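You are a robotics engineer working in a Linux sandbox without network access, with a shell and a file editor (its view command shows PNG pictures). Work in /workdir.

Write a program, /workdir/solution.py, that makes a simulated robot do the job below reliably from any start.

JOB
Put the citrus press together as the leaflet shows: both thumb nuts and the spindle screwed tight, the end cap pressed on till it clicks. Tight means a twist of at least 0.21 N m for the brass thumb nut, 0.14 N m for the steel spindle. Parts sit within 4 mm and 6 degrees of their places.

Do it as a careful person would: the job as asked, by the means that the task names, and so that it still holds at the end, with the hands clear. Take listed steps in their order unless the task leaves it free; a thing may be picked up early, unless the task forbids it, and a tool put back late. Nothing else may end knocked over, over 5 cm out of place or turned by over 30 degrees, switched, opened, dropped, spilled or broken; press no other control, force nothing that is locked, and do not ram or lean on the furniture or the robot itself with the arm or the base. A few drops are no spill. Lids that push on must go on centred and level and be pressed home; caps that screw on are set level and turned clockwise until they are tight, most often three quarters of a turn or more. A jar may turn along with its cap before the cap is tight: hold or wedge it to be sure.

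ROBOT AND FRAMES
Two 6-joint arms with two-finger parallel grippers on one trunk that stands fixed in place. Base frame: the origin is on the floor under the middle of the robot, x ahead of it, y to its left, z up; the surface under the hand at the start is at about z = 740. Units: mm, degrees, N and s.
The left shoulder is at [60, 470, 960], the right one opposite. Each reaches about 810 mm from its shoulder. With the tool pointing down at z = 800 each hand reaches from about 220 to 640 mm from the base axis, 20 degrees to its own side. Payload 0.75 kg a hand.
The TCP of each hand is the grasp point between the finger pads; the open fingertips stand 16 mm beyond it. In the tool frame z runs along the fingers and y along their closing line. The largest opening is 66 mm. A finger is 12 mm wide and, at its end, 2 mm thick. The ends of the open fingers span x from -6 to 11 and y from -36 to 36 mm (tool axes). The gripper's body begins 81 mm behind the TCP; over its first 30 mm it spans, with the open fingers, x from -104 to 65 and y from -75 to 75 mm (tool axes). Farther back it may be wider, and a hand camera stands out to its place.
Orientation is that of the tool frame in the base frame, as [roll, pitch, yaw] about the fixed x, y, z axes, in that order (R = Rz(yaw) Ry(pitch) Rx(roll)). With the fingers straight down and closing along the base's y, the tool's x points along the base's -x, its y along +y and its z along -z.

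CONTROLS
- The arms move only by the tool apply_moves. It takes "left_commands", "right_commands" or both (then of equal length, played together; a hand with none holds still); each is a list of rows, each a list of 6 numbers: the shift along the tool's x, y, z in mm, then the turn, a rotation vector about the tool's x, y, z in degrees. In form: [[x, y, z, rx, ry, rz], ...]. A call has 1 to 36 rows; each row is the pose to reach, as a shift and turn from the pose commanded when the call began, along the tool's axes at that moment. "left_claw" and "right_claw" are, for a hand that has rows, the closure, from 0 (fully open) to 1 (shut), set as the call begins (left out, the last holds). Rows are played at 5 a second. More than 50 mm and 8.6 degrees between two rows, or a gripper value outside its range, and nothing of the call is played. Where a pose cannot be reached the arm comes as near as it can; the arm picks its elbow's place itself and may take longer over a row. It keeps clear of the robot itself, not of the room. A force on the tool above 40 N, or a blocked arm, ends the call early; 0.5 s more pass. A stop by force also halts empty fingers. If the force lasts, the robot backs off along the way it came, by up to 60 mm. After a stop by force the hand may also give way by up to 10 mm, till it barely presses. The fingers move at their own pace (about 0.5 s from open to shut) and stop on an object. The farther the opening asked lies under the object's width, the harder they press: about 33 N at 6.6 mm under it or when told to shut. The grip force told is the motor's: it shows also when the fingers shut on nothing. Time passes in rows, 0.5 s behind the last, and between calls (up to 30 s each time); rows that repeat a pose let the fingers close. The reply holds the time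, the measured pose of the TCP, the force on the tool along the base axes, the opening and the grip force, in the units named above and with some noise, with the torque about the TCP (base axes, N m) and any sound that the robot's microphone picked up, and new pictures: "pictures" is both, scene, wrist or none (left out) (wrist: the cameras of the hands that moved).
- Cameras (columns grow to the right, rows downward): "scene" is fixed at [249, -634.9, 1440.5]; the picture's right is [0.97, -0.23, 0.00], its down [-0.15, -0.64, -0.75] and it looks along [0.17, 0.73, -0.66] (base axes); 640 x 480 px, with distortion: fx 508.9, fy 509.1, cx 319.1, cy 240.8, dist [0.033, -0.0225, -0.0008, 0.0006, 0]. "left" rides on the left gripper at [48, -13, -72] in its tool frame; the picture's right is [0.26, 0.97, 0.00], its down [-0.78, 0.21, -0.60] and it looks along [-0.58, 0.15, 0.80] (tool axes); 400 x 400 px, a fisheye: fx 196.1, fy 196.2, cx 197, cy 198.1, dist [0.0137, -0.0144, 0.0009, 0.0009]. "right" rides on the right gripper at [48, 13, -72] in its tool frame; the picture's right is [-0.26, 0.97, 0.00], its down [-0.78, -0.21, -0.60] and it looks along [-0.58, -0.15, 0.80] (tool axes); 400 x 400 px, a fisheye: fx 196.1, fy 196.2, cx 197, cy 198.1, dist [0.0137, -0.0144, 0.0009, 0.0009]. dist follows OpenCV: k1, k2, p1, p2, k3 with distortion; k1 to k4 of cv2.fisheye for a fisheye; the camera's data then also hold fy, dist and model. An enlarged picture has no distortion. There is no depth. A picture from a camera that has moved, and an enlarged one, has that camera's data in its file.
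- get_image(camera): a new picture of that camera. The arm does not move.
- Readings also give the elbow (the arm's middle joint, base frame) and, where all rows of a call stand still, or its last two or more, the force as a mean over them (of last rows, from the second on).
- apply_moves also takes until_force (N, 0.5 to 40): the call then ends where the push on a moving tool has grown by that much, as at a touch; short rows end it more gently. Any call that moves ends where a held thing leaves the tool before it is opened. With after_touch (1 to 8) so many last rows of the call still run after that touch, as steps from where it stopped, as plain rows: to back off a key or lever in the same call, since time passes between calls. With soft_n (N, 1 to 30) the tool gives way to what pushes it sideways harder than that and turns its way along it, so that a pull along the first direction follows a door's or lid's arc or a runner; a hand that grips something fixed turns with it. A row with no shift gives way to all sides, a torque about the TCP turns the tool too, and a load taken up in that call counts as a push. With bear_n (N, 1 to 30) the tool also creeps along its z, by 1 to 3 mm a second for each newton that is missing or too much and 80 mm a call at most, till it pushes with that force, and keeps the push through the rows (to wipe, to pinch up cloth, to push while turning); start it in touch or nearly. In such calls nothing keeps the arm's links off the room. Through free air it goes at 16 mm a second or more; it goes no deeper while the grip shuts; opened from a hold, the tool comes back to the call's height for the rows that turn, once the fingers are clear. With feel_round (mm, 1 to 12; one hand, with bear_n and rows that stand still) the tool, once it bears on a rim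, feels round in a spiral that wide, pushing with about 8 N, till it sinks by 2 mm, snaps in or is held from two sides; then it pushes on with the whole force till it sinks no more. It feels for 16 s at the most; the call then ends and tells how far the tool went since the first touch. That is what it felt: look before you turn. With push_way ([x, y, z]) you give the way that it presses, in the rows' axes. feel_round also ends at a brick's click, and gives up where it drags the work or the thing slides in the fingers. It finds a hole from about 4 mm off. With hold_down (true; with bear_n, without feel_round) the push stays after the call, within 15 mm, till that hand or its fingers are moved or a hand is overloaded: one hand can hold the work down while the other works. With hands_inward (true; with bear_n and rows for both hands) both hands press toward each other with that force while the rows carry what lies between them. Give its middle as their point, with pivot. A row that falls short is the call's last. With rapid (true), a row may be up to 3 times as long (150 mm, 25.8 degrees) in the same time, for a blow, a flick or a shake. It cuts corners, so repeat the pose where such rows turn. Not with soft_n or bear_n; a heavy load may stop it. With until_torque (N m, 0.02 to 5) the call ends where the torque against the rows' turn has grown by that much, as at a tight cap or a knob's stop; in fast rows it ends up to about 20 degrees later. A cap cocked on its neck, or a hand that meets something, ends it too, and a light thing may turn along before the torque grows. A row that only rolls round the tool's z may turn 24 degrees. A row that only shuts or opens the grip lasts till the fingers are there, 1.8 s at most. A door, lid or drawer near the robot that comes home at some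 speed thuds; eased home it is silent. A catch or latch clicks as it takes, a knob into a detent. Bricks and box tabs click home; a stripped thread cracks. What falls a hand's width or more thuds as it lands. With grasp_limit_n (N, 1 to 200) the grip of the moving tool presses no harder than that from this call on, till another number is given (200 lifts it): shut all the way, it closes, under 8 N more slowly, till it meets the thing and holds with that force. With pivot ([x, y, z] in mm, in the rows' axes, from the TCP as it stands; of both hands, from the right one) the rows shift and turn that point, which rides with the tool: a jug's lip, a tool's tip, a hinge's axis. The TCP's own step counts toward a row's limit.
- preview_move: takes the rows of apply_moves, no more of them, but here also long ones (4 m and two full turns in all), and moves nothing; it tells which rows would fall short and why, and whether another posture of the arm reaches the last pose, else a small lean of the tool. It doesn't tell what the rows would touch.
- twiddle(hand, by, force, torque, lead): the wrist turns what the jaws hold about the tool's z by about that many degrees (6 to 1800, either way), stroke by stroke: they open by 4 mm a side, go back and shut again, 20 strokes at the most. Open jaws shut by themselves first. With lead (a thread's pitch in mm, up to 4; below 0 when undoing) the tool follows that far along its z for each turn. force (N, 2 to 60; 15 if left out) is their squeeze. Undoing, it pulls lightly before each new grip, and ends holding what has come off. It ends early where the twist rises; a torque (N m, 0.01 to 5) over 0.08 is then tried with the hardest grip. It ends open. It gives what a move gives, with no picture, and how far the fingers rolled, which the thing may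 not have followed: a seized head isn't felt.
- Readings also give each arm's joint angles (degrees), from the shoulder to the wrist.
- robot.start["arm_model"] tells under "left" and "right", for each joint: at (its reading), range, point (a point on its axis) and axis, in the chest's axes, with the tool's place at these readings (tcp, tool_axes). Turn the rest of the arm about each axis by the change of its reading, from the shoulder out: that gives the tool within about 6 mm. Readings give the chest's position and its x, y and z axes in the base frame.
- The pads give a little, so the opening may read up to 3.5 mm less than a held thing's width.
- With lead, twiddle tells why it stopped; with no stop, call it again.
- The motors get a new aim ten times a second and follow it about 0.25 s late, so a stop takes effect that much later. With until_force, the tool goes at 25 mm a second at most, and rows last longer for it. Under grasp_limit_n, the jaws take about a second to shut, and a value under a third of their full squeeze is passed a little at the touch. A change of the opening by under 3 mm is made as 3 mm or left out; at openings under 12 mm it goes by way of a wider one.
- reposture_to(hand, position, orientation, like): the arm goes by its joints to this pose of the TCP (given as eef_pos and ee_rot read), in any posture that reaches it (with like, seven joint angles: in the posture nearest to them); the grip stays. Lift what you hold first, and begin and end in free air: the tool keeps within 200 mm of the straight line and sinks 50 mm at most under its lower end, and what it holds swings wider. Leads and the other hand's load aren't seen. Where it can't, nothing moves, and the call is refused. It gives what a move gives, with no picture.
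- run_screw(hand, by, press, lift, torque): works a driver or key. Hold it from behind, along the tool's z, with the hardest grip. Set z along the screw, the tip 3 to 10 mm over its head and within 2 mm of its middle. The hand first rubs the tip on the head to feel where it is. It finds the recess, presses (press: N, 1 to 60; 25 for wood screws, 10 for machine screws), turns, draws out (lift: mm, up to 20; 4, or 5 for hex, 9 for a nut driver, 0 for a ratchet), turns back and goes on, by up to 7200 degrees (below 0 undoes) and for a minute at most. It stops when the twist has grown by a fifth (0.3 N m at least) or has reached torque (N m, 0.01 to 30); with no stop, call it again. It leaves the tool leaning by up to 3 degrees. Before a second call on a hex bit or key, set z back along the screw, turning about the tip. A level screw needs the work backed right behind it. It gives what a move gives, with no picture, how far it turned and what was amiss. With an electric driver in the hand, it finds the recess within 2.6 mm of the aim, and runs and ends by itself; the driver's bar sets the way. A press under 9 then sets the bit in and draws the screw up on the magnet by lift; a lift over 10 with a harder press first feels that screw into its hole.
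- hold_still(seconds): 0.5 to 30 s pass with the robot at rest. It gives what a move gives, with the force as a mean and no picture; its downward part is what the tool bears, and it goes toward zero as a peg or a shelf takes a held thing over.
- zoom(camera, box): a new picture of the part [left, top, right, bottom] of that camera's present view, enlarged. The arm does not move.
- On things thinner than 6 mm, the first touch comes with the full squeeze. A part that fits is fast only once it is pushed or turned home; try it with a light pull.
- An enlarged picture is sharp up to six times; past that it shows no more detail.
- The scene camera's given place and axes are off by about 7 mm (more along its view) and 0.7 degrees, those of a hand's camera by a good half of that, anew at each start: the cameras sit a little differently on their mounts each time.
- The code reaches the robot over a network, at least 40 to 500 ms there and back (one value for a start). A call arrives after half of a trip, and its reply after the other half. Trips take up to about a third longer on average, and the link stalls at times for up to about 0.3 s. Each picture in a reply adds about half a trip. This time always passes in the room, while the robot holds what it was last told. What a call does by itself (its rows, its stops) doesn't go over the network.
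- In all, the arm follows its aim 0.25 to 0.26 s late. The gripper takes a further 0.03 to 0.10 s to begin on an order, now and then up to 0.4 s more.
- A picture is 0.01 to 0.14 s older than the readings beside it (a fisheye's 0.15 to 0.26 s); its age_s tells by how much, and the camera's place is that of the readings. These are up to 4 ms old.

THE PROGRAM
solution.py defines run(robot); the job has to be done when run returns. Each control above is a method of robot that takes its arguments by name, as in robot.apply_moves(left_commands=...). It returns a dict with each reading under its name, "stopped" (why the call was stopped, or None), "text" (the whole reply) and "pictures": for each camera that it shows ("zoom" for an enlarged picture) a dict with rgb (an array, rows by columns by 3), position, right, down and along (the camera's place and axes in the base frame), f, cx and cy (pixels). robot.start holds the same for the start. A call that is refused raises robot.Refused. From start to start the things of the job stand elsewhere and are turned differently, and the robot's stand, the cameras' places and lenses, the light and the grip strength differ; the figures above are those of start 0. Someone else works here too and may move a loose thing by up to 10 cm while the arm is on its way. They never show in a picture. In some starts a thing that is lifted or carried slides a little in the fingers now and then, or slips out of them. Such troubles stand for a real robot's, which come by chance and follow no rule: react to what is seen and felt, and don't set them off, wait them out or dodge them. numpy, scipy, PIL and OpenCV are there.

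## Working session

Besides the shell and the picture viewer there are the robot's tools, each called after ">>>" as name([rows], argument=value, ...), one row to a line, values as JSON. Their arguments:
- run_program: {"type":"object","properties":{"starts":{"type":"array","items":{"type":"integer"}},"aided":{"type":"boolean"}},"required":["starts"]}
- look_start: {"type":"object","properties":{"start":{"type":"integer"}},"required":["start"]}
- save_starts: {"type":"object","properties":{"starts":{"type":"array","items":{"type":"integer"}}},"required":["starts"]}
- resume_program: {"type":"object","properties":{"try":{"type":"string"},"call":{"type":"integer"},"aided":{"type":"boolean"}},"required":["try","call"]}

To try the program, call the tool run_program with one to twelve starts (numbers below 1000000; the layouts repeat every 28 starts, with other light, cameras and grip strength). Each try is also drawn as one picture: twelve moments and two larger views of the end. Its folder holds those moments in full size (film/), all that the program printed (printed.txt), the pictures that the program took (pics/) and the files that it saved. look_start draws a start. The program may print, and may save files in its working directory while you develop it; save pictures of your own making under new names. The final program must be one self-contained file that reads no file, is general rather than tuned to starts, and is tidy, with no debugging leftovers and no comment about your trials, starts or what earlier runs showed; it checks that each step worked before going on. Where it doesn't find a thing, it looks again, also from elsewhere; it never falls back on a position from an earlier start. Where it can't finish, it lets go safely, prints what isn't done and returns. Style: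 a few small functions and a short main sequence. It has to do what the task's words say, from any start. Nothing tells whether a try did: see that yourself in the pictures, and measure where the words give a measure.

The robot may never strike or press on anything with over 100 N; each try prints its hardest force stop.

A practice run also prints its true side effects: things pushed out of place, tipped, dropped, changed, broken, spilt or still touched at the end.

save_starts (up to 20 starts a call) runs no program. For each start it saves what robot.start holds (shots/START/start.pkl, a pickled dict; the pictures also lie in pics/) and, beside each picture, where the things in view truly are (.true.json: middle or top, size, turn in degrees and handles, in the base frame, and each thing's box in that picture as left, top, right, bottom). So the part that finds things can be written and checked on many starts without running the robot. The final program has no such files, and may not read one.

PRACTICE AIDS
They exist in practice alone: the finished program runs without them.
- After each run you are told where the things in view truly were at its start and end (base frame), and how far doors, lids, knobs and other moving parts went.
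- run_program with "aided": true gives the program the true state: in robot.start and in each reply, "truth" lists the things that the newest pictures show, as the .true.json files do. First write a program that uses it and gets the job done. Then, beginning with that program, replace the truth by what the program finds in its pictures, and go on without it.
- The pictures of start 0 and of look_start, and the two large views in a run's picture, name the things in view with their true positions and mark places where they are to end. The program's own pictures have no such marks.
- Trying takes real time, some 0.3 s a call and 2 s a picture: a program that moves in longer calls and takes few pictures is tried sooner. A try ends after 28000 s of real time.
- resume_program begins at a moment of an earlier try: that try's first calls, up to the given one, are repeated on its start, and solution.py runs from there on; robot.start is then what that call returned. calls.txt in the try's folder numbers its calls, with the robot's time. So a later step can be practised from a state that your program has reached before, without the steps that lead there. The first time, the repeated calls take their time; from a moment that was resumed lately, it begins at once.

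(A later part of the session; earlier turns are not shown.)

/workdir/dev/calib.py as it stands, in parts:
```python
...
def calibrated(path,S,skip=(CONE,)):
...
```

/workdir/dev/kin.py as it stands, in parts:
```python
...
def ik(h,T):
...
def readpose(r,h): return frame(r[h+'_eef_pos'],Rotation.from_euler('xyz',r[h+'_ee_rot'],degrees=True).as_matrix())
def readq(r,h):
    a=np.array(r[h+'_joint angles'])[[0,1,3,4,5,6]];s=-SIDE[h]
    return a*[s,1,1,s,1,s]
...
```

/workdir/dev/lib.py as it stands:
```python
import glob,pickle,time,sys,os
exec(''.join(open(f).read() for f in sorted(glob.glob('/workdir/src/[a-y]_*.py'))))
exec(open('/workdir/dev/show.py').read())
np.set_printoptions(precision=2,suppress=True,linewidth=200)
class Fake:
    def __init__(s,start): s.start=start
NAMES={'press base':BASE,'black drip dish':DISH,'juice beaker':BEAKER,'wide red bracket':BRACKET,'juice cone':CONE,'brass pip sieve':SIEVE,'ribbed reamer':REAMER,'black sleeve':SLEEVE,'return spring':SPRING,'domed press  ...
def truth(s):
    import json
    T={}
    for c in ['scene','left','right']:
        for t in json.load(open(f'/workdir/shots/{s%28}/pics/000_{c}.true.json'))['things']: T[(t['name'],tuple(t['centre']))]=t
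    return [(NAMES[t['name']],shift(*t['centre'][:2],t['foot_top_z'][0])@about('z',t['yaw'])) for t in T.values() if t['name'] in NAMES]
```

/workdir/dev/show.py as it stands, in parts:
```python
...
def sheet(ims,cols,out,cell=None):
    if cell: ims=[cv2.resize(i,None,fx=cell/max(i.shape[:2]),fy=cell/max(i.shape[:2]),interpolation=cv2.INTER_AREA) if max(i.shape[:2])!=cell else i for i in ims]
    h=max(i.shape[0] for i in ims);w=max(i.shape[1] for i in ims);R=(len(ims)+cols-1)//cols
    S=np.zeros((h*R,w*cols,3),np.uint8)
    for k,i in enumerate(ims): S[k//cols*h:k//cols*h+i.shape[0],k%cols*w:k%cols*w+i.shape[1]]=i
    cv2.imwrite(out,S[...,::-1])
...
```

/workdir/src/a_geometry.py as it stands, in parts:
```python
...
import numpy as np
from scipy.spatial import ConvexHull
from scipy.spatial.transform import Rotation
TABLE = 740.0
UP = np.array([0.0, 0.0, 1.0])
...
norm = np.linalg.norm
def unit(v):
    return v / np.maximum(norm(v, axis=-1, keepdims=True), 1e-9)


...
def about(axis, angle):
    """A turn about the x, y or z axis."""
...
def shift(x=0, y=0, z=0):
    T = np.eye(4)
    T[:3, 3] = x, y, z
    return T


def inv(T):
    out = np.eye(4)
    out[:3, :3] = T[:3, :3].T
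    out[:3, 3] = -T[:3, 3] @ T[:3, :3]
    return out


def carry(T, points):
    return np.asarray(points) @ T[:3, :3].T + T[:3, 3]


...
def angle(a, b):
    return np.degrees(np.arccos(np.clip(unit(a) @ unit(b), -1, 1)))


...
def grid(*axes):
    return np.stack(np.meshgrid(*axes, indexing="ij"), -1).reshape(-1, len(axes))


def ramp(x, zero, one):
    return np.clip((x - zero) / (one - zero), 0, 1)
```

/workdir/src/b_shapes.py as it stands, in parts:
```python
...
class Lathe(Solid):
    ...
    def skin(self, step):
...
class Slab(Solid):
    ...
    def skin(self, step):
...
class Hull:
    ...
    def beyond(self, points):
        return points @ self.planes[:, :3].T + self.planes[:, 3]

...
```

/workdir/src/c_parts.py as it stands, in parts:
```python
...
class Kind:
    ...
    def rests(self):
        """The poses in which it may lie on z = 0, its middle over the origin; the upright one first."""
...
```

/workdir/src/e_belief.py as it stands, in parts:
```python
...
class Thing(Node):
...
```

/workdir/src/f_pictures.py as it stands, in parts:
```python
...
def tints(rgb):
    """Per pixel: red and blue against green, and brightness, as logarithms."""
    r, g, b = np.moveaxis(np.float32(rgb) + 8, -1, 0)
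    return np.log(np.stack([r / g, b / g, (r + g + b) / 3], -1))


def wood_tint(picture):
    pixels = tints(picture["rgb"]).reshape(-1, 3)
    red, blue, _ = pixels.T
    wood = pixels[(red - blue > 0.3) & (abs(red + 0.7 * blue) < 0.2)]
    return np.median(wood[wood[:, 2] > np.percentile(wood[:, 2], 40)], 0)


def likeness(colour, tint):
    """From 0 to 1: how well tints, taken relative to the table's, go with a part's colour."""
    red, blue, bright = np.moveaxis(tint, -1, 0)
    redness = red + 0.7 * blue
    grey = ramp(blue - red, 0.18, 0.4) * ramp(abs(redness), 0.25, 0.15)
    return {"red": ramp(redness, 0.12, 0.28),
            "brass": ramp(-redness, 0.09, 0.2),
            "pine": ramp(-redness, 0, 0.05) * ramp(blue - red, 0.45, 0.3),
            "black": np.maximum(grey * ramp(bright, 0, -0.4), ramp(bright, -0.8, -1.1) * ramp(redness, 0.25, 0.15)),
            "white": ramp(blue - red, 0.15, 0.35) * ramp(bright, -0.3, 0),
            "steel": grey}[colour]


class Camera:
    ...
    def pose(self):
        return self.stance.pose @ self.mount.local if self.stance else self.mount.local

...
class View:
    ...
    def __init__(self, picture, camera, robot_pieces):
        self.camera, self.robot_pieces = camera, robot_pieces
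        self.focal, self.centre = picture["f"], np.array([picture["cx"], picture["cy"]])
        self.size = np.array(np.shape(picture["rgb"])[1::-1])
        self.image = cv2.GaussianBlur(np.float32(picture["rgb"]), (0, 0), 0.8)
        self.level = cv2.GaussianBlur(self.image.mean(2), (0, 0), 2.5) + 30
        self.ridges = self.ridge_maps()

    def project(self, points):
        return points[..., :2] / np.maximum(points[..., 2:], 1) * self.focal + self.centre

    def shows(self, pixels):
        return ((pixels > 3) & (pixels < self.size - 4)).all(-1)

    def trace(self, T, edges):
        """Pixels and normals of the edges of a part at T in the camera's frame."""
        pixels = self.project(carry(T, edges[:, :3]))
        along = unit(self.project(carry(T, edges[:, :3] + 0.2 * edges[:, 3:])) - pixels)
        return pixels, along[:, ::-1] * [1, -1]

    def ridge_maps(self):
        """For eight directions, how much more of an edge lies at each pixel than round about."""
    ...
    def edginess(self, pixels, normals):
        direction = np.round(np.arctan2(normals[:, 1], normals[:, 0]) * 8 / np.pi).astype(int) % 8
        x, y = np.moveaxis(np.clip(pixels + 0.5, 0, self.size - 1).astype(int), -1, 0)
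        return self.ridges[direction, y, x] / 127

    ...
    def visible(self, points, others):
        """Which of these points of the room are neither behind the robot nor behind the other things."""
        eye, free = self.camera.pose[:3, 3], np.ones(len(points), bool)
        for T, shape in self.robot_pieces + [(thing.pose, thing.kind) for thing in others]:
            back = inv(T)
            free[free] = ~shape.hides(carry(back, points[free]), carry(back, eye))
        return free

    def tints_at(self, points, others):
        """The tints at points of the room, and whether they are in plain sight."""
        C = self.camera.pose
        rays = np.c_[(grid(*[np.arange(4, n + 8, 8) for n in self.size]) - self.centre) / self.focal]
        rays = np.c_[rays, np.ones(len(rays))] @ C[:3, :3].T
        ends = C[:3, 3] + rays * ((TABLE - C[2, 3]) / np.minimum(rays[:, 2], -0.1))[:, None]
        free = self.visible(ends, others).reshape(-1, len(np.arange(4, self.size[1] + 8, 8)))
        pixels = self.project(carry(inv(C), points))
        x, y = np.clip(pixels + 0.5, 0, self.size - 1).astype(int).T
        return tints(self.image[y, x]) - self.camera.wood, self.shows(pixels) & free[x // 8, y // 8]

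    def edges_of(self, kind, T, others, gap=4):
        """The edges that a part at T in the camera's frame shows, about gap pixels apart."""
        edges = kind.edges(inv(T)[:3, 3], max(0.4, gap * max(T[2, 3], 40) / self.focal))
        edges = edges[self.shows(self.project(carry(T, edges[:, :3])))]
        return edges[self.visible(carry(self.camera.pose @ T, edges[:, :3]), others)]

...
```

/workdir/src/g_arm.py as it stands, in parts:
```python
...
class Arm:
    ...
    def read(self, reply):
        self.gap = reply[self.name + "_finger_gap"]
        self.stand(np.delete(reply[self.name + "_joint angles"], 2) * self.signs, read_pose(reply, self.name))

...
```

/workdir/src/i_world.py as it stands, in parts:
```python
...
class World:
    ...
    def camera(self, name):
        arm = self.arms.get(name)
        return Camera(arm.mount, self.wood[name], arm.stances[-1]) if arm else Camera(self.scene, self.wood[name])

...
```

```bash
cd /workdir; python3 - <<'E'
s=open('src/f_pictures.py').read()
s=s.replace('''def wood_tint(picture):
    pixels = tints(picture["rgb"]).reshape(-1, 3)
''','''def wood_tint(images):
    pixels = np.vstack([tints(image[::3, ::3]).reshape(-1, 3) for image in images])
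''').replace("wood[:, 2], 40)","wood[:, 2], 30)")
s=s.replace('''ramp(-redness, 0, 0.05) * ramp(blue - red, 0.45, 0.3)''','''ramp(0.2 * bright - redness, -0.03, 0.12) * ramp(blue - red, 0.45, 0.3)''')
a=s.index('    def tints_at');b=s.index('    def edges_of')
s=s[:a]+'''    def tints_at(self, points):
        """The tints at points of the room, and whether the picture shows them clear of the robot."""
        C = self.camera.pose
        if self.clear is None:
            columns, rows = (np.arange(4, n + 8, 8) for n in self.size)
            rays = grid(columns - self.centre[0], rows - self.centre[1], [self.focal]) @ C[:3, :3].T
            ends = C[:3, 3] + rays * ((TABLE - C[2, 3]) / np.minimum(rays[:, 2], -10))[:, None]
            self.clear = cv2.erode(np.uint8(self.visible(ends, []).reshape(len(columns), -1)), None) > 0
        pixels = self.project(carry(inv(C), points))
        x, y = np.clip(pixels + 0.5, 0, self.size - 1).astype(int).T
        shown = self.shows(pixels) & self.clear[x // 8, y // 8]
        return tints(self.image[y[shown], x[shown]]) - self.camera.wood, shown

'''+s[b:]
s=s.replace("        self.ridges = self.ridge_maps()\n","        self.ridges, self.clear = self.ridge_maps(), None\n")
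open('src/f_pictures.py','w').write(s)
s=open('src/i_world.py').read()
s=s.replace("wood_tint(picture)","wood_tint([picture[\"rgb\"]])")
open('src/i_world.py','w').write(s)
E
cat > src/h_search.py <<'E'

# ---------------------------------------------------------------- searching the table

CELL = 3.0
WHOLE_TABLE = np.array([[200.0, -560.0], [800.0, 560.0]])


def colour_map(views, colour, area, height):
    """Seen from above: how much each cell of the area has that colour at that height."""
    xs, ys = (np.arange(a, b, CELL) for a, b in area.T)
    cells = grid(xs, ys, [TABLE + height])
    total, weight = np.zeros(len(cells)), np.full(len(cells), 0.1)
    for view in views:
        tint, shown = view.tints_at(cells)
        steep = unit(view.camera.pose[:3, 3] - cells[shown])[:, 2] ** 2
        total[shown] += steep * likeness(colour, tint)
        weight[shown] += steep
    return np.float32(total / weight).reshape(len(xs), len(ys))


def footprint(kind, T):
    """A filter that answers to the part's outline from above and against what lies round it."""
    spots = np.round(carry(T, kind.skin[:, :3])[:, :2] / CELL).astype(int)
    half = abs(spots).max() + 4
    inside = np.zeros((2 * half + 1, 2 * half + 1), np.float32)
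    inside[tuple((spots + half).T)] = 1
    inside = cv2.morphologyEx(inside, cv2.MORPH_CLOSE, None)
    around = cv2.dilate(inside, None, iterations=3) - cv2.dilate(inside, None)
    return inside / inside.sum() - 0.7 * around / around.sum()


def yaws_of(kind, rest):
    return np.arange(0, kind.symmetry or (1 if abs(rest[2, 2]) > 0.99 else 360), 12 if kind.symmetry else 20)


def colour_hints(kind, rest, views, area, taken):
    """Likely places of a part by its colour alone: (strength, x and y, yaw)."""
    top = min(carry(rest, kind.solids[0].skin(10)[:, :3])[:, 2].max(), 60)
    evidence = colour_map(views, kind.colour, area, top if kind.symmetry else 0.75 * top)
    yaws = yaws_of(kind, rest)
    answers = np.array([cv2.filter2D(evidence, -1, footprint(kind, about("z", yaw) @ rest)) for yaw in yaws])
    best, hints = answers.max(0), []
    places = grid(*[np.arange(n) for n in best.shape]) * CELL + area[0]
    merit = best.ravel() * ~taken(places)
    while len(hints) < 3 + 2 * kind.count and merit.max() > max([0.06] + [0.3 * hint[0] for hint in hints]):
        k = merit.argmax()
        hints.append((merit[k], places[k], yaws[answers.reshape(len(yaws), -1)[:, k].argmax()]))
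        merit[norm(places - places[k], axis=1) < 12 + kind.radius / 3] = 0
    return hints


def edge_vote(kind, T, views, others, lifts=(0,)):
    """Shifts a part about T to where the views show most of its edges: (merit, pose)."""
    steps = np.arange(-1, 1.01, 1.5 / (9 + kind.radius / 6)) * (9 + kind.radius / 6)
    offsets, middle = grid(steps, steps, lifts), carry(T, kind.bounds.middle)
    total, count = np.zeros((len(steps), len(steps), len(lifts))), 30
    for view in views:
        back = inv(view.camera.pose)
        here = view.project(carry(back, middle))
        if (abs(here - view.size / 2) > view.size / 2 + 0.5 * kind.radius * view.focal / carry(back, middle)[2]).any():
            continue
        edges = view.edges_of(kind, back @ T, others, gap=4 + kind.radius / 12)
        if len(edges):
            pixels, normals = view.trace(back @ T, edges)
            slid = view.project(carry(back, middle + offsets)) - here
            votes = view.edginess(pixels + slid[:, None], normals).sum(1).reshape(total.shape)
            total += (votes + maximum_filter(votes, (3, 3, 1))) / 2
            count += len(edges)
    return total.max() / count, shift(*offsets[total.argmax()]) @ T


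def candidates(kind, views, area, others, odd=False):
    """Poses where the views may show a part, as (merit, pose), best first. With odd it may
    also have fallen over or lie on something."""
    def taken(places):
        points = np.c_[places, np.full(len(places), TABLE)]
        near = [(thing.kind.bounds.beyond(carry(inv(thing.pose), points + [0, 0, thing.middle[2] - TABLE])) < 0).all(1)
                for thing in others if not odd or thing.kind.colour == kind.colour]
        return np.any(near + [np.zeros(len(places), bool)], 0)

    found = []
    for rest in kind.rests()[:None if odd else 1 + (kind is SPINDLE)]:
        for strength, place, yaw in colour_hints(kind, rest, views, area, taken):
            def vote(place, yaw, lifts=(0,)):
                T = shift(*place, TABLE) @ about("z", yaw) @ rest
                return (*edge_vote(kind, T, views, others, lifts), yaw)

            yaws = yaw + np.arange(0, kind.symmetry, 90) if kind.symmetry else yaws_of(kind, rest)
            lifts = np.arange(0, 20, 2.5) if odd and len(yaws) == 1 else (0,)
            best = max((vote(place, yaw, lifts) for yaw in yaws), key=lambda v: v[0])
            for step in (6, 3, 1.5) if len(yaws) > 1 else ():
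                place = carry(best[1], kind.bounds.middle)[:2]
                best = max([best, vote(place, best[2] - step), vote(place, best[2] + step)], key=lambda v: v[0])
            found.append((best[0] + 0.25 * min(strength, 0.6), best[1]))
    return sorted(found, key=lambda v: -v[0])

E
sed -i 's/^from scipy.spatial import ConvexHull/from scipy.ndimage import maximum_filter\nfrom scipy.spatial import ConvexHull/' src/a_geometry.py
cat > dev/u2.py <<'E'
exec(open('/workdir/dev/lib.py').read());exec(open('/workdir/dev/calib.py').read())
for S in (3,8):
    w,V=calibrated(f'runs/008_start{S}/log.pkl',S)
    views=[];
    for cam in('scene','left','right'):
        vs=[v for v in V if v.name==cam];vs=vs[:-1] if cam=='scene' else vs[2:8]+vs[9:15];views+=vs
        w.wood[cam][:]=wood_tint([v.image for v in vs]);print(w.wood[cam],end='')
    T=truth(S);got=[];print()
    for k in [BASE,RACK,BRACKET,BRIDGE,PLATE,DISH,WHEEL,SIEVE,BEAKER,CONE,REAMER,SLEEVE,NUT,CAP,SPRING,SPINDLE]:
        t0=time.time();c=candidates(k,views,WHOLE_TABLE,got,odd=False)
        if c[0][0]<.4: c=candidates(k,views,WHOLE_TABLE,got,odd=True)
        def err(P):
            m=carry(P,k.bounds.middle);d=[norm(m[:2]-Q[:2,3]) for kk,Q in T if kk is k]
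            return '%.0f'%min(d) if d else '(%.0f,%.0f)'%tuple(m[:2])
        print(k.name,'%.1fs'%(time.time()-t0),' '.join('%.2f:%s'%(m,err(P)) for m,P in c[:5]),'tilt %.0f z %.1f'%(angle(c[0][1][:3,2],UP),c[0][1][2,3]))
        for m,P in c[:k.count]: t=Thing(k);t.local=P;got.append(t)
E
python3 dev/u2.py
```

```text
[ 0.29 -0.34  5.07][ 0.34 -0.38  4.95][ 0.31 -0.38  5.06]
base 5.1s 0.58:1 0.57:1 0.57:1 0.17:42 0.14:246 tilt 0 z 740.0
rack 6.8s 0.72:(555,-121) 0.40:(495,-121) 0.36:(555,-173) 0.34:(555,-67) 0.20:(636,-121) tilt 0 z 740.0
bracket 1.8s 0.67:0 0.24:73 0.20:69 0.20:207 0.19:68 tilt 0 z 740.0
bridge 1.3s 0.66:2 0.42:59 0.35:58 0.32:56 0.19:574 tilt 0 z 740.0
press plate 1.5s 0.60:1 0.21:561 0.19:279 0.19:533 0.17:720 tilt 0 z 740.0
drip dish 0.3s 0.56:1 0.47:324 0.16:115 0.16:116 0.15:568 tilt 0 z 740.0
handwheel 0.3s 0.67:0 0.17:408 0.16:401 0.15:257 0.15:432 tilt 0 z 740.0
pip sieve 4.2s 0.40:1 0.34:1 0.33:3 0.27:2 0.25:5 tilt 0 z 740.0
beaker 0.3s 0.60:3 0.24:629 0.19:444 0.18:374 0.16:299 tilt 0 z 740.0
juice cone 0.3s 0.55:1 0.22:496 0.17:229 0.17:448 0.16:475 tilt 0 z 740.0
reamer 0.3s 0.56:1 0.25:483 0.24:617 0.23:478 0.19:570 tilt 0 z 740.0
sleeve 0.3s 0.70:1 0.67:1 0.23:175 0.18:223 0.18:238 tilt 0 z 740.0
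thumb nut 0.3s 0.65:0 0.65:1 0.20:466 0.17:224 0.15:228 tilt 0 z 740.0
end cap 0.3s 0.65:(369,172) 0.23:(786,-74) 0.22:(803,-5) 0.16:(792,-110) 0.16:(797,-136) tilt 0 z 740.0
spring 0.3s 0.59:1 0.30:202 0.25:224 0.23:255 0.23:296 tilt 0 z 740.0
spindle 13.4s 0.27:(319,-214) 0.27:(331,-201) 0.25:(771,5) 0.24:(777,-58) 0.24:(770,7) tilt 73 z 744.6
[ 0.22 -0.29  5.21][ 0.26 -0.3   5.2 ][ 0.25 -0.31  5.12]
base 4.9s 0.60:1 0.58:1 0.22:2 0.19:357 0.13:299 tilt 0 z 740.0
rack 5.7s 0.69:(504,-269) 0.46:(444,-269) 0.38:(504,-323) 0.36:(504,-215) 0.18:(587,-271) tilt 0 z 740.0
bracket 2.5s 0.67:1 0.22:115 0.21:117 0.20:70 0.17:68 tilt 0 z 740.0
bridge 1.4s 0.68:1 0.48:58 0.47:58 0.23:585 0.20:675 tilt 0 z 740.0
press plate 1.6s 0.62:1 0.21:431 0.20:678 0.19:389 0.18:481 tilt 0 z 740.0
drip dish 0.3s 0.60:1 0.42:426 0.17:616 0.16:558 0.13:582 tilt 0 z 740.0
handwheel 0.2s 0.60:1 0.19:223 0.17:200 0.16:142 0.14:173 tilt 0 z 740.0
pip sieve 0.3s 0.53:1 0.30:3 0.19:393 0.19:12 0.19:393 tilt 0 z 740.0
beaker 0.3s 0.67:1 0.23:490 0.20:501 0.19:468 0.19:491 tilt 0 z 740.0
juice cone 4.3s 0.39:529 0.38:452 0.33:527 0.32:527 0.29:530 tilt 180 z 771.5
reamer 0.3s 0.53:3 0.26:645 0.20:484 0.19:438 0.17:593 tilt 0 z 740.0
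sleeve 0.3s 0.75:1 0.59:0 0.29:403 0.26:548 0.25:570 tilt 0 z 740.0
thumb nut 0.2s 0.63:1 0.59:1 tilt 0 z 740.0
end cap 0.3s 0.64:(381,29) 0.24:(740,-125) 0.20:(735,-250) 0.19:(747,-220) 0.17:(735,-197) tilt 0 z 740.0
spring 0.3s 0.50:1 0.29:176 0.26:133 0.23:181 0.22:146 tilt 0 z 740.0
spindle 17.0s 0.32:(371,-404) 0.31:(371,-401) 0.30:(370,-401) 0.27:(709,-236) 0.26:(709,-236) tilt 73 z 744.6
```

```bash
cd /workdir; cat > /tmp/b.py <<'E'
exec(open('/workdir/dev/lib.py').read());exec(open('/workdir/dev/calib.py').read())
out=[]
for S in (3,8):
    w,V=calibrated(f'runs/008_start{S}/log.pkl',S)
    views=[];
    for cam in('scene','left','right'):
        vs=[v for v in V if v.name==cam];vs=vs[:-1] if cam=='scene' else vs[2:8]+vs[9:15];views+=vs
        w.wood[cam][:]=wood_tint([v.image for v in vs])
    pickle.dump((w,views),open(f'/tmp/cal{S}.pkl','wb'))
    for h in(20,41):
        m=colour_map(views,'steel',WHOLE_TABLE,h)[::-1,::-1]
        out.append(cv2.resize(np.uint8(np.dstack([m]*3)*255),None,fx=2,fy=2))
sheet(out,2,'v/a.png')
E
python3 /tmp/b.py
```

```text
(no output)
```

View /workdir/v/a.png

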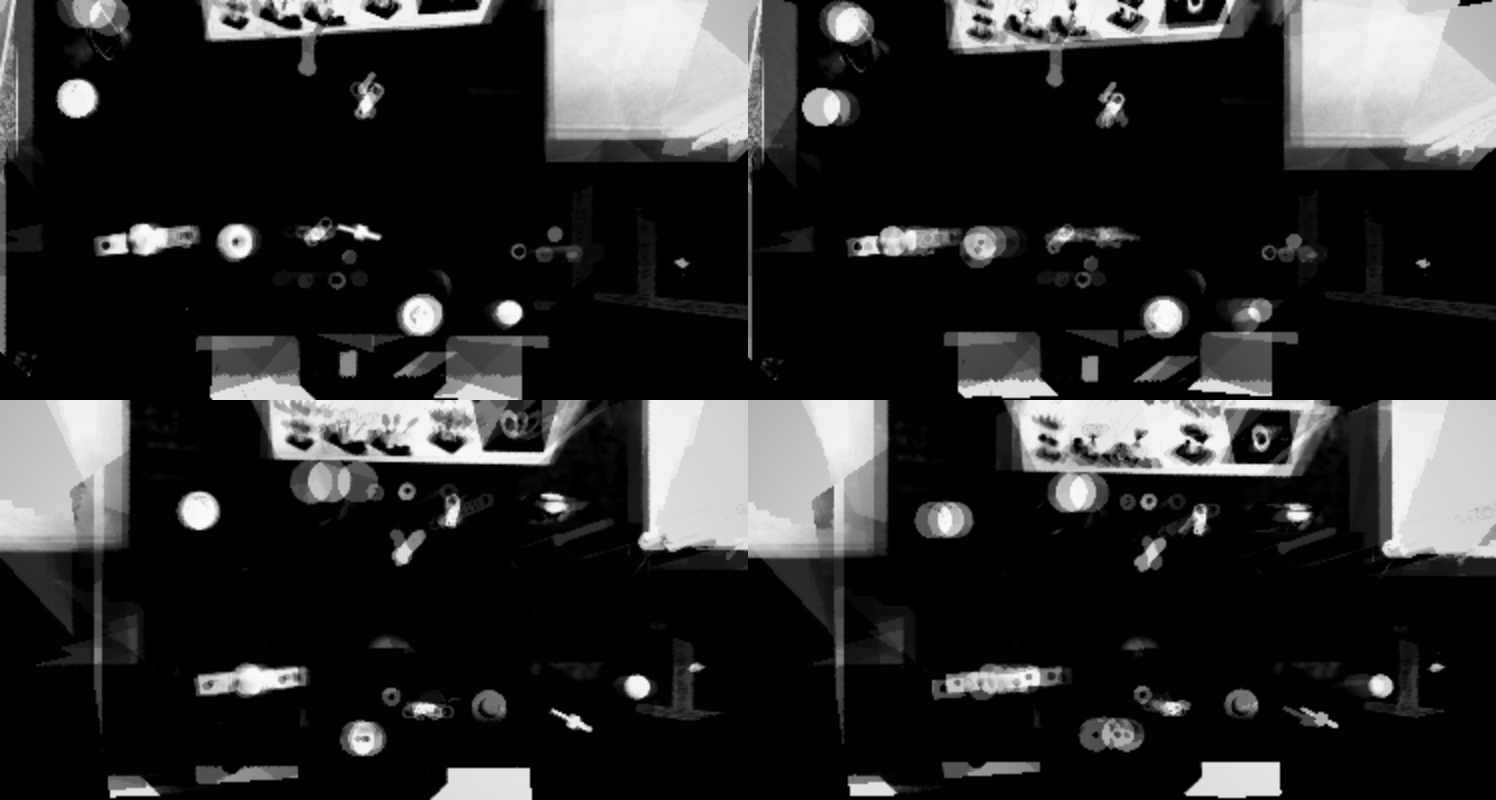

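```bash
cd /workdir; cat > /tmp/b.py <<'E'
exec(open('/workdir/dev/lib.py').read());exec(open('/workdir/dev/calib.py').read())
for S in (3,8):
    w,views=pickle.load(open(f'/tmp/cal{S}.pkl','rb'))
    for k,r in((SPINDLE,1),(SPRING,0),(CONE,1)):
        print(k.name,[('%.2f'%a,b.astype(int).tolist(),int(c)) for a,b,c in colour_hints(k,k.rests()[r],views,WHOLE_TABLE,lambda p:np.zeros(len(p),bool))])
E
python3 /tmp/b.py
```

```text
spindle [('0.67', [770, -110], 100), ('0.67', [773, -134], 280), ('0.65', [767, 10], 80), ('0.63', [767, -47], 100), ('0.63', [770, -92], 280)]
spring [('0.77', [797, -110], 0), ('0.68', [428, 379], 0), ('0.64', [215, 118], 0), ('0.60', [215, 235], 0), ('0.59', [446, 85], 0), ('0.57', [215, 205], 0), ('0.56', [749, -131], 0)]
juice cone [('0.91', [329, -65], 200), ('0.79', [650, 445], 180), ('0.63', [440, 208], 200), ('0.62', [431, 331], 0), ('0.60', [308, -71], 0)]
spindle [('0.67', [716, -158], 80), ('0.66', [716, -92], 80), ('0.65', [377, 157], 300), ('0.63', [716, -140], 280), ('0.63', [371, -395], 260)]
spring [('0.65', [629, -263], 0), ('0.65', [215, 358], 0), ('0.61', [368, -395], 0), ('0.61', [215, -116], 0), ('0.60', [245, -227], 0), ('0.60', [335, -74], 0), ('0.60', [215, -227], 0)]
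juice cone [('0.72', [632, 256], 160), ('0.62', [617, 274], 340), ('0.58', [236, -209], 180), ('0.56', [671, 67], 180), ('0.54', [386, 178], 180)]
```

```bash
cd /workdir; cat > /tmp/a.py <<'E'
exec(open('dev/kin.py').read())
np.set_printoptions(precision=2,suppress=True,linewidth=220)
s,L=pickle.load(open(f'runs/006_start0/log.pkl','rb'));h='left'
q0=ik(h,L[0][2][h])
for name,k,cmd,r in L[:34]+L[66:]:
    print(name[:5],(ik(h,cmd[h])-q0)[0].round(2),readq(r,h)-q0.round(1),ik(h,readpose(r,h))-q0,np.array(r['left_eef_pos'])-cmd[h][:3,3],r['time_s'])
E
python3 /tmp/a.py
```

```text
repos 0.0 [-0.4  1.3  0.1  0.2  0.3 -0.6] [-0.34  1.28  0.1   0.17  0.14 -0.63] [-1.1 -1.2 -8.8] 1.4
hold_ 0.0 [-0.2  1.2  0.1  0.2  0.2 -0.2] [-0.18  1.25  0.14  0.11  0.12 -0.25] [-0.7 -0.4 -8.8] 3.0
apply -0.0 [-0.2  1.2  0.2  0.2  0.2 -0.2] [-0.19  1.23  0.16  0.12  0.12 -0.26] [-0.8 -0.4 -8.8] 3.8
apply 0.1 [-0.2  1.2  0.2  0.1  0.2 -0.1] [-0.13  1.25  0.18  0.13  0.19 -0.21] [-0.8  -1.11 -7.75] 4.5
apply 0.2 [0.1 1.2 0.3 0.1 0.3 0.2] [0.22 1.2  0.29 0.1  0.2  0.16] [ 0.   -0.23 -6.9 ] 5.3
apply 0.3 [0.1 1.2 0.5 0.5 0.3 0.1] [0.18 1.18 0.5  0.45 0.16 0.09] [-0.09 -0.25 -6.55] 6.1
apply 0.4 [0.3 1.1 0.6 0.3 0.5 0.4] [0.36 1.2  0.51 0.28 0.45 0.35] [-0.57 -0.37 -5.72] 6.9
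apply 0.5 [0.4 1.1 0.6 0.3 0.7 0.4] [0.41 1.2  0.59 0.34 0.67 0.39] [-1.15 -0.49 -4.99] 7.6
apply 0.6 [0.5 1.1 1.  0.3 0.7 0.5] [0.57 1.15 0.99 0.3  0.62 0.47] [-2.02  0.09 -5.66] 8.4
apply 0.7 [0.5 1.1 1.  0.6 0.7 0.5] [0.55 1.25 0.95 0.65 0.69 0.42] [-1.39 -0.34 -4.84] 9.2
apply 0.8 [0.5 1.1 1.1 0.7 0.8 0.5] [0.63 1.15 1.09 0.66 0.76 0.51] [-1.74 -0.57 -3.73] 9.9
apply 0.9 [0.8 1.1 1.1 0.8 0.8 0.7] [0.91 1.13 1.08 0.76 0.85 0.76] [-0.69 -0.   -2.42] 10.7
apply 1.0 [1.1 1.2 1.1 0.8 1.1 1.5] [1.16 1.24 1.07 0.74 1.01 1.52] [-0.14  0.27 -1.92] 11.4
apply 1.1 [1.2 1.3 1.1 0.8 1.3 1.6] [1.2  1.31 1.13 0.81 1.17 1.55] [-0.48 -0.07 -1.53] 12.2
apply 1.2 [1.2 1.6 1.1 1.2 1.5 1.6] [1.22 1.68 1.08 1.18 1.48 1.57] [-0.11  0.19 -2.44] 12.9
apply 1.3 [1.2 1.6 1.3 1.2 1.6 1.6] [1.19 1.63 1.33 1.23 1.48 1.52] [-1.03 -0.34 -2.25] 13.7
apply 1.4 [1.2 1.6 1.5 1.2 1.4 1.6] [1.25 1.69 1.44 1.15 1.42 1.61] [-1.15 -1.28 -2.08] 14.5
apply 1.5 [1.5 1.7 1.6 1.3 1.6 1.9] [1.48 1.72 1.58 1.3  1.51 1.89] [-0.77 -0.43 -1.8 ] 15.2
apply 1.4 [1.5 1.7 1.6 1.3 1.7 1.9] [1.47 1.73 1.58 1.33 1.59 1.88] [-1.05  1.02 -3.08] 16.0
apply 1.3 [1.4 1.7 1.6 1.3 1.6 1.4] [1.47 1.77 1.58 1.24 1.51 1.41] [-1.03  1.86 -4.45] 16.7
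apply 1.2 [1.2 1.8 1.6 1.3 1.6 1.2] [1.31 1.76 1.61 1.26 1.49 1.24] [-1.71  2.39 -5.74] 17.5
apply 1.1 [1.1 1.8 1.5 1.2 1.2 1.1] [1.17 1.78 1.56 1.15 1.05 1.11] [-1.08  1.53 -6.63] 18.4
apply 1.0 [0.9 1.8 1.5 1.2 1.3 0.9] [0.95 1.79 1.44 1.22 1.35 0.89] [-2.14  2.17 -7.42] 19.2
apply 0.9 [0.9 1.8 1.5 1.1 1.3 0.9] [0.91 1.77 1.48 1.08 1.17 0.88] [-2.29  2.5  -8.62] 20.0
apply 0.8 [0.9 1.7 1.5 1.  1.3 0.9] [0.9  1.79 1.43 1.08 1.19 0.88] [-2.24  3.63 -9.73] 20.7
apply 0.7 [0.5 1.7 1.4 1.1 1.  0.6] [0.54 1.77 1.46 1.04 0.91 0.51] [ -2.99   2.46 -10.84] 21.5
apply 0.6 [0.5 1.7 1.4 0.6 0.7 0.7] [0.55 1.73 1.45 0.64 0.62 0.66] [ -3.02   2.09 -11.76] 22.2
apply 0.5 [0.5 1.7 1.2 0.6 0.7 0.7] [0.54 1.74 1.22 0.59 0.65 0.66] [ -2.35   2.51 -11.79] 23.0
apply 0.4 [0.3 1.7 1.2 0.6 0.7 0.5] [0.37 1.71 1.22 0.58 0.59 0.48] [ -2.87   2.73 -12.82] 23.8
apply 0.3 [0.3 1.7 1.  0.2 0.7 0.5] [0.34 1.7  1.01 0.23 0.59 0.38] [ -2.89   2.25 -12.85] 24.5
apply 0.2 [0.  1.6 1.  0.2 0.4 0.2] [0.06 1.57 0.97 0.26 0.35 0.17] [ -3.1    1.57 -13.  ] 25.3
apply 0.1 [0.  1.4 0.7 0.3 0.4 0.1] [-0.03  1.44  0.7   0.29  0.34  0.06] [ -2.4    1.59 -11.95] 26.1
apply -0.0 [-0.1  1.4  0.6  0.3  0.4  0.1] [-0.09  1.42  0.65  0.27  0.31  0.01] [ -2.4   2.3 -12.8] 26.9
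apply -0.1 [-0.1  1.3  0.5 -0.1  0.4  0.3] [-0.09  1.37  0.47 -0.11  0.32  0.14] [ -2.49   2.01 -12.76] 27.6
apply 0.4 [0.3 0.7 0.3 0.4 0.7 0.5] [0.41 0.72 0.35 0.33 0.56 0.56] [-0.17 -0.07 -1.82] 53.1
apply 0.5 [0.4 0.7 0.4 0.4 0.7 0.5] [0.4  0.78 0.38 0.4  0.66 0.44] [-0.45 -0.89 -1.19] 53.8
hold_ 0.5 [0.4 0.8 0.6 0.4 0.6 0.5] [0.44 0.82 0.54 0.42 0.56 0.47] [-0.55 -0.39 -2.29] 57.4
apply 0.52 [ 0.4  1.5  0.6 -1.8  1.5  0.6] [ 0.47  1.61  0.55 -1.73  1.44  0.54] [-0.06  0.55 -2.72] 58.3
hold_ 0.52 [ 0.4  1.5  0.6 -1.8  1.5  0.6] [ 0.48  1.6   0.57 -1.73  1.44  0.55] [-0.06  0.65 -2.72] 59.4
apply -0.81 [-0.8  1.6  0.6  0.4  0.5  0.7] [-0.75  1.59  0.62  0.35  0.43  0.73] [-0.99  0.9  -5.11] 60.4
hold_ -0.81 [-0.9  1.6  0.6  0.4  0.5  0.7] [-0.81  1.6   0.61  0.46  0.41  0.63] [-0.89  0.8  -5.11] 61.4
apply -1.1 [-1.1  1.2  0.   0.7  0.3 -0.1] [-1.05  1.22 -0.01  0.72  0.27 -0.15] [ -2.5    1.75 -13.57] 62.4
hold_ -1.1 [-1.1  1.2  0.   0.7  0.3 -0.1] [-1.04  1.17 -0.02  0.7   0.23 -0.13] [ -2.4    1.65 -13.17] 63.4
apply -1.17 [-1.2  0.9  0.   0.   1.9  1.3] [-1.17  0.91  0.06 -0.01  1.82  1.27] [ 1.62  0.36 -8.26] 64.4
hold_ -1.17 [-1.2  0.9  0.1  0.   1.9  1.3] [-1.2   0.88  0.09 -0.01  1.82  1.24] [ 1.42  0.36 -8.26] 65.4
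apply -4.07 [-4.  -1.6  0.  -0.4  1.   0.6] [-4.02 -1.64  0.03 -0.32  0.92  0.6 ] [-0.73  2.42 -9.61] 66.4
hold_ -4.07 [-4.  -1.7  0.  -0.4  1.   0.6] [-4.03 -1.63 -0.02 -0.32  0.96  0.59] [-0.73  2.32 -9.41] 67.4
```

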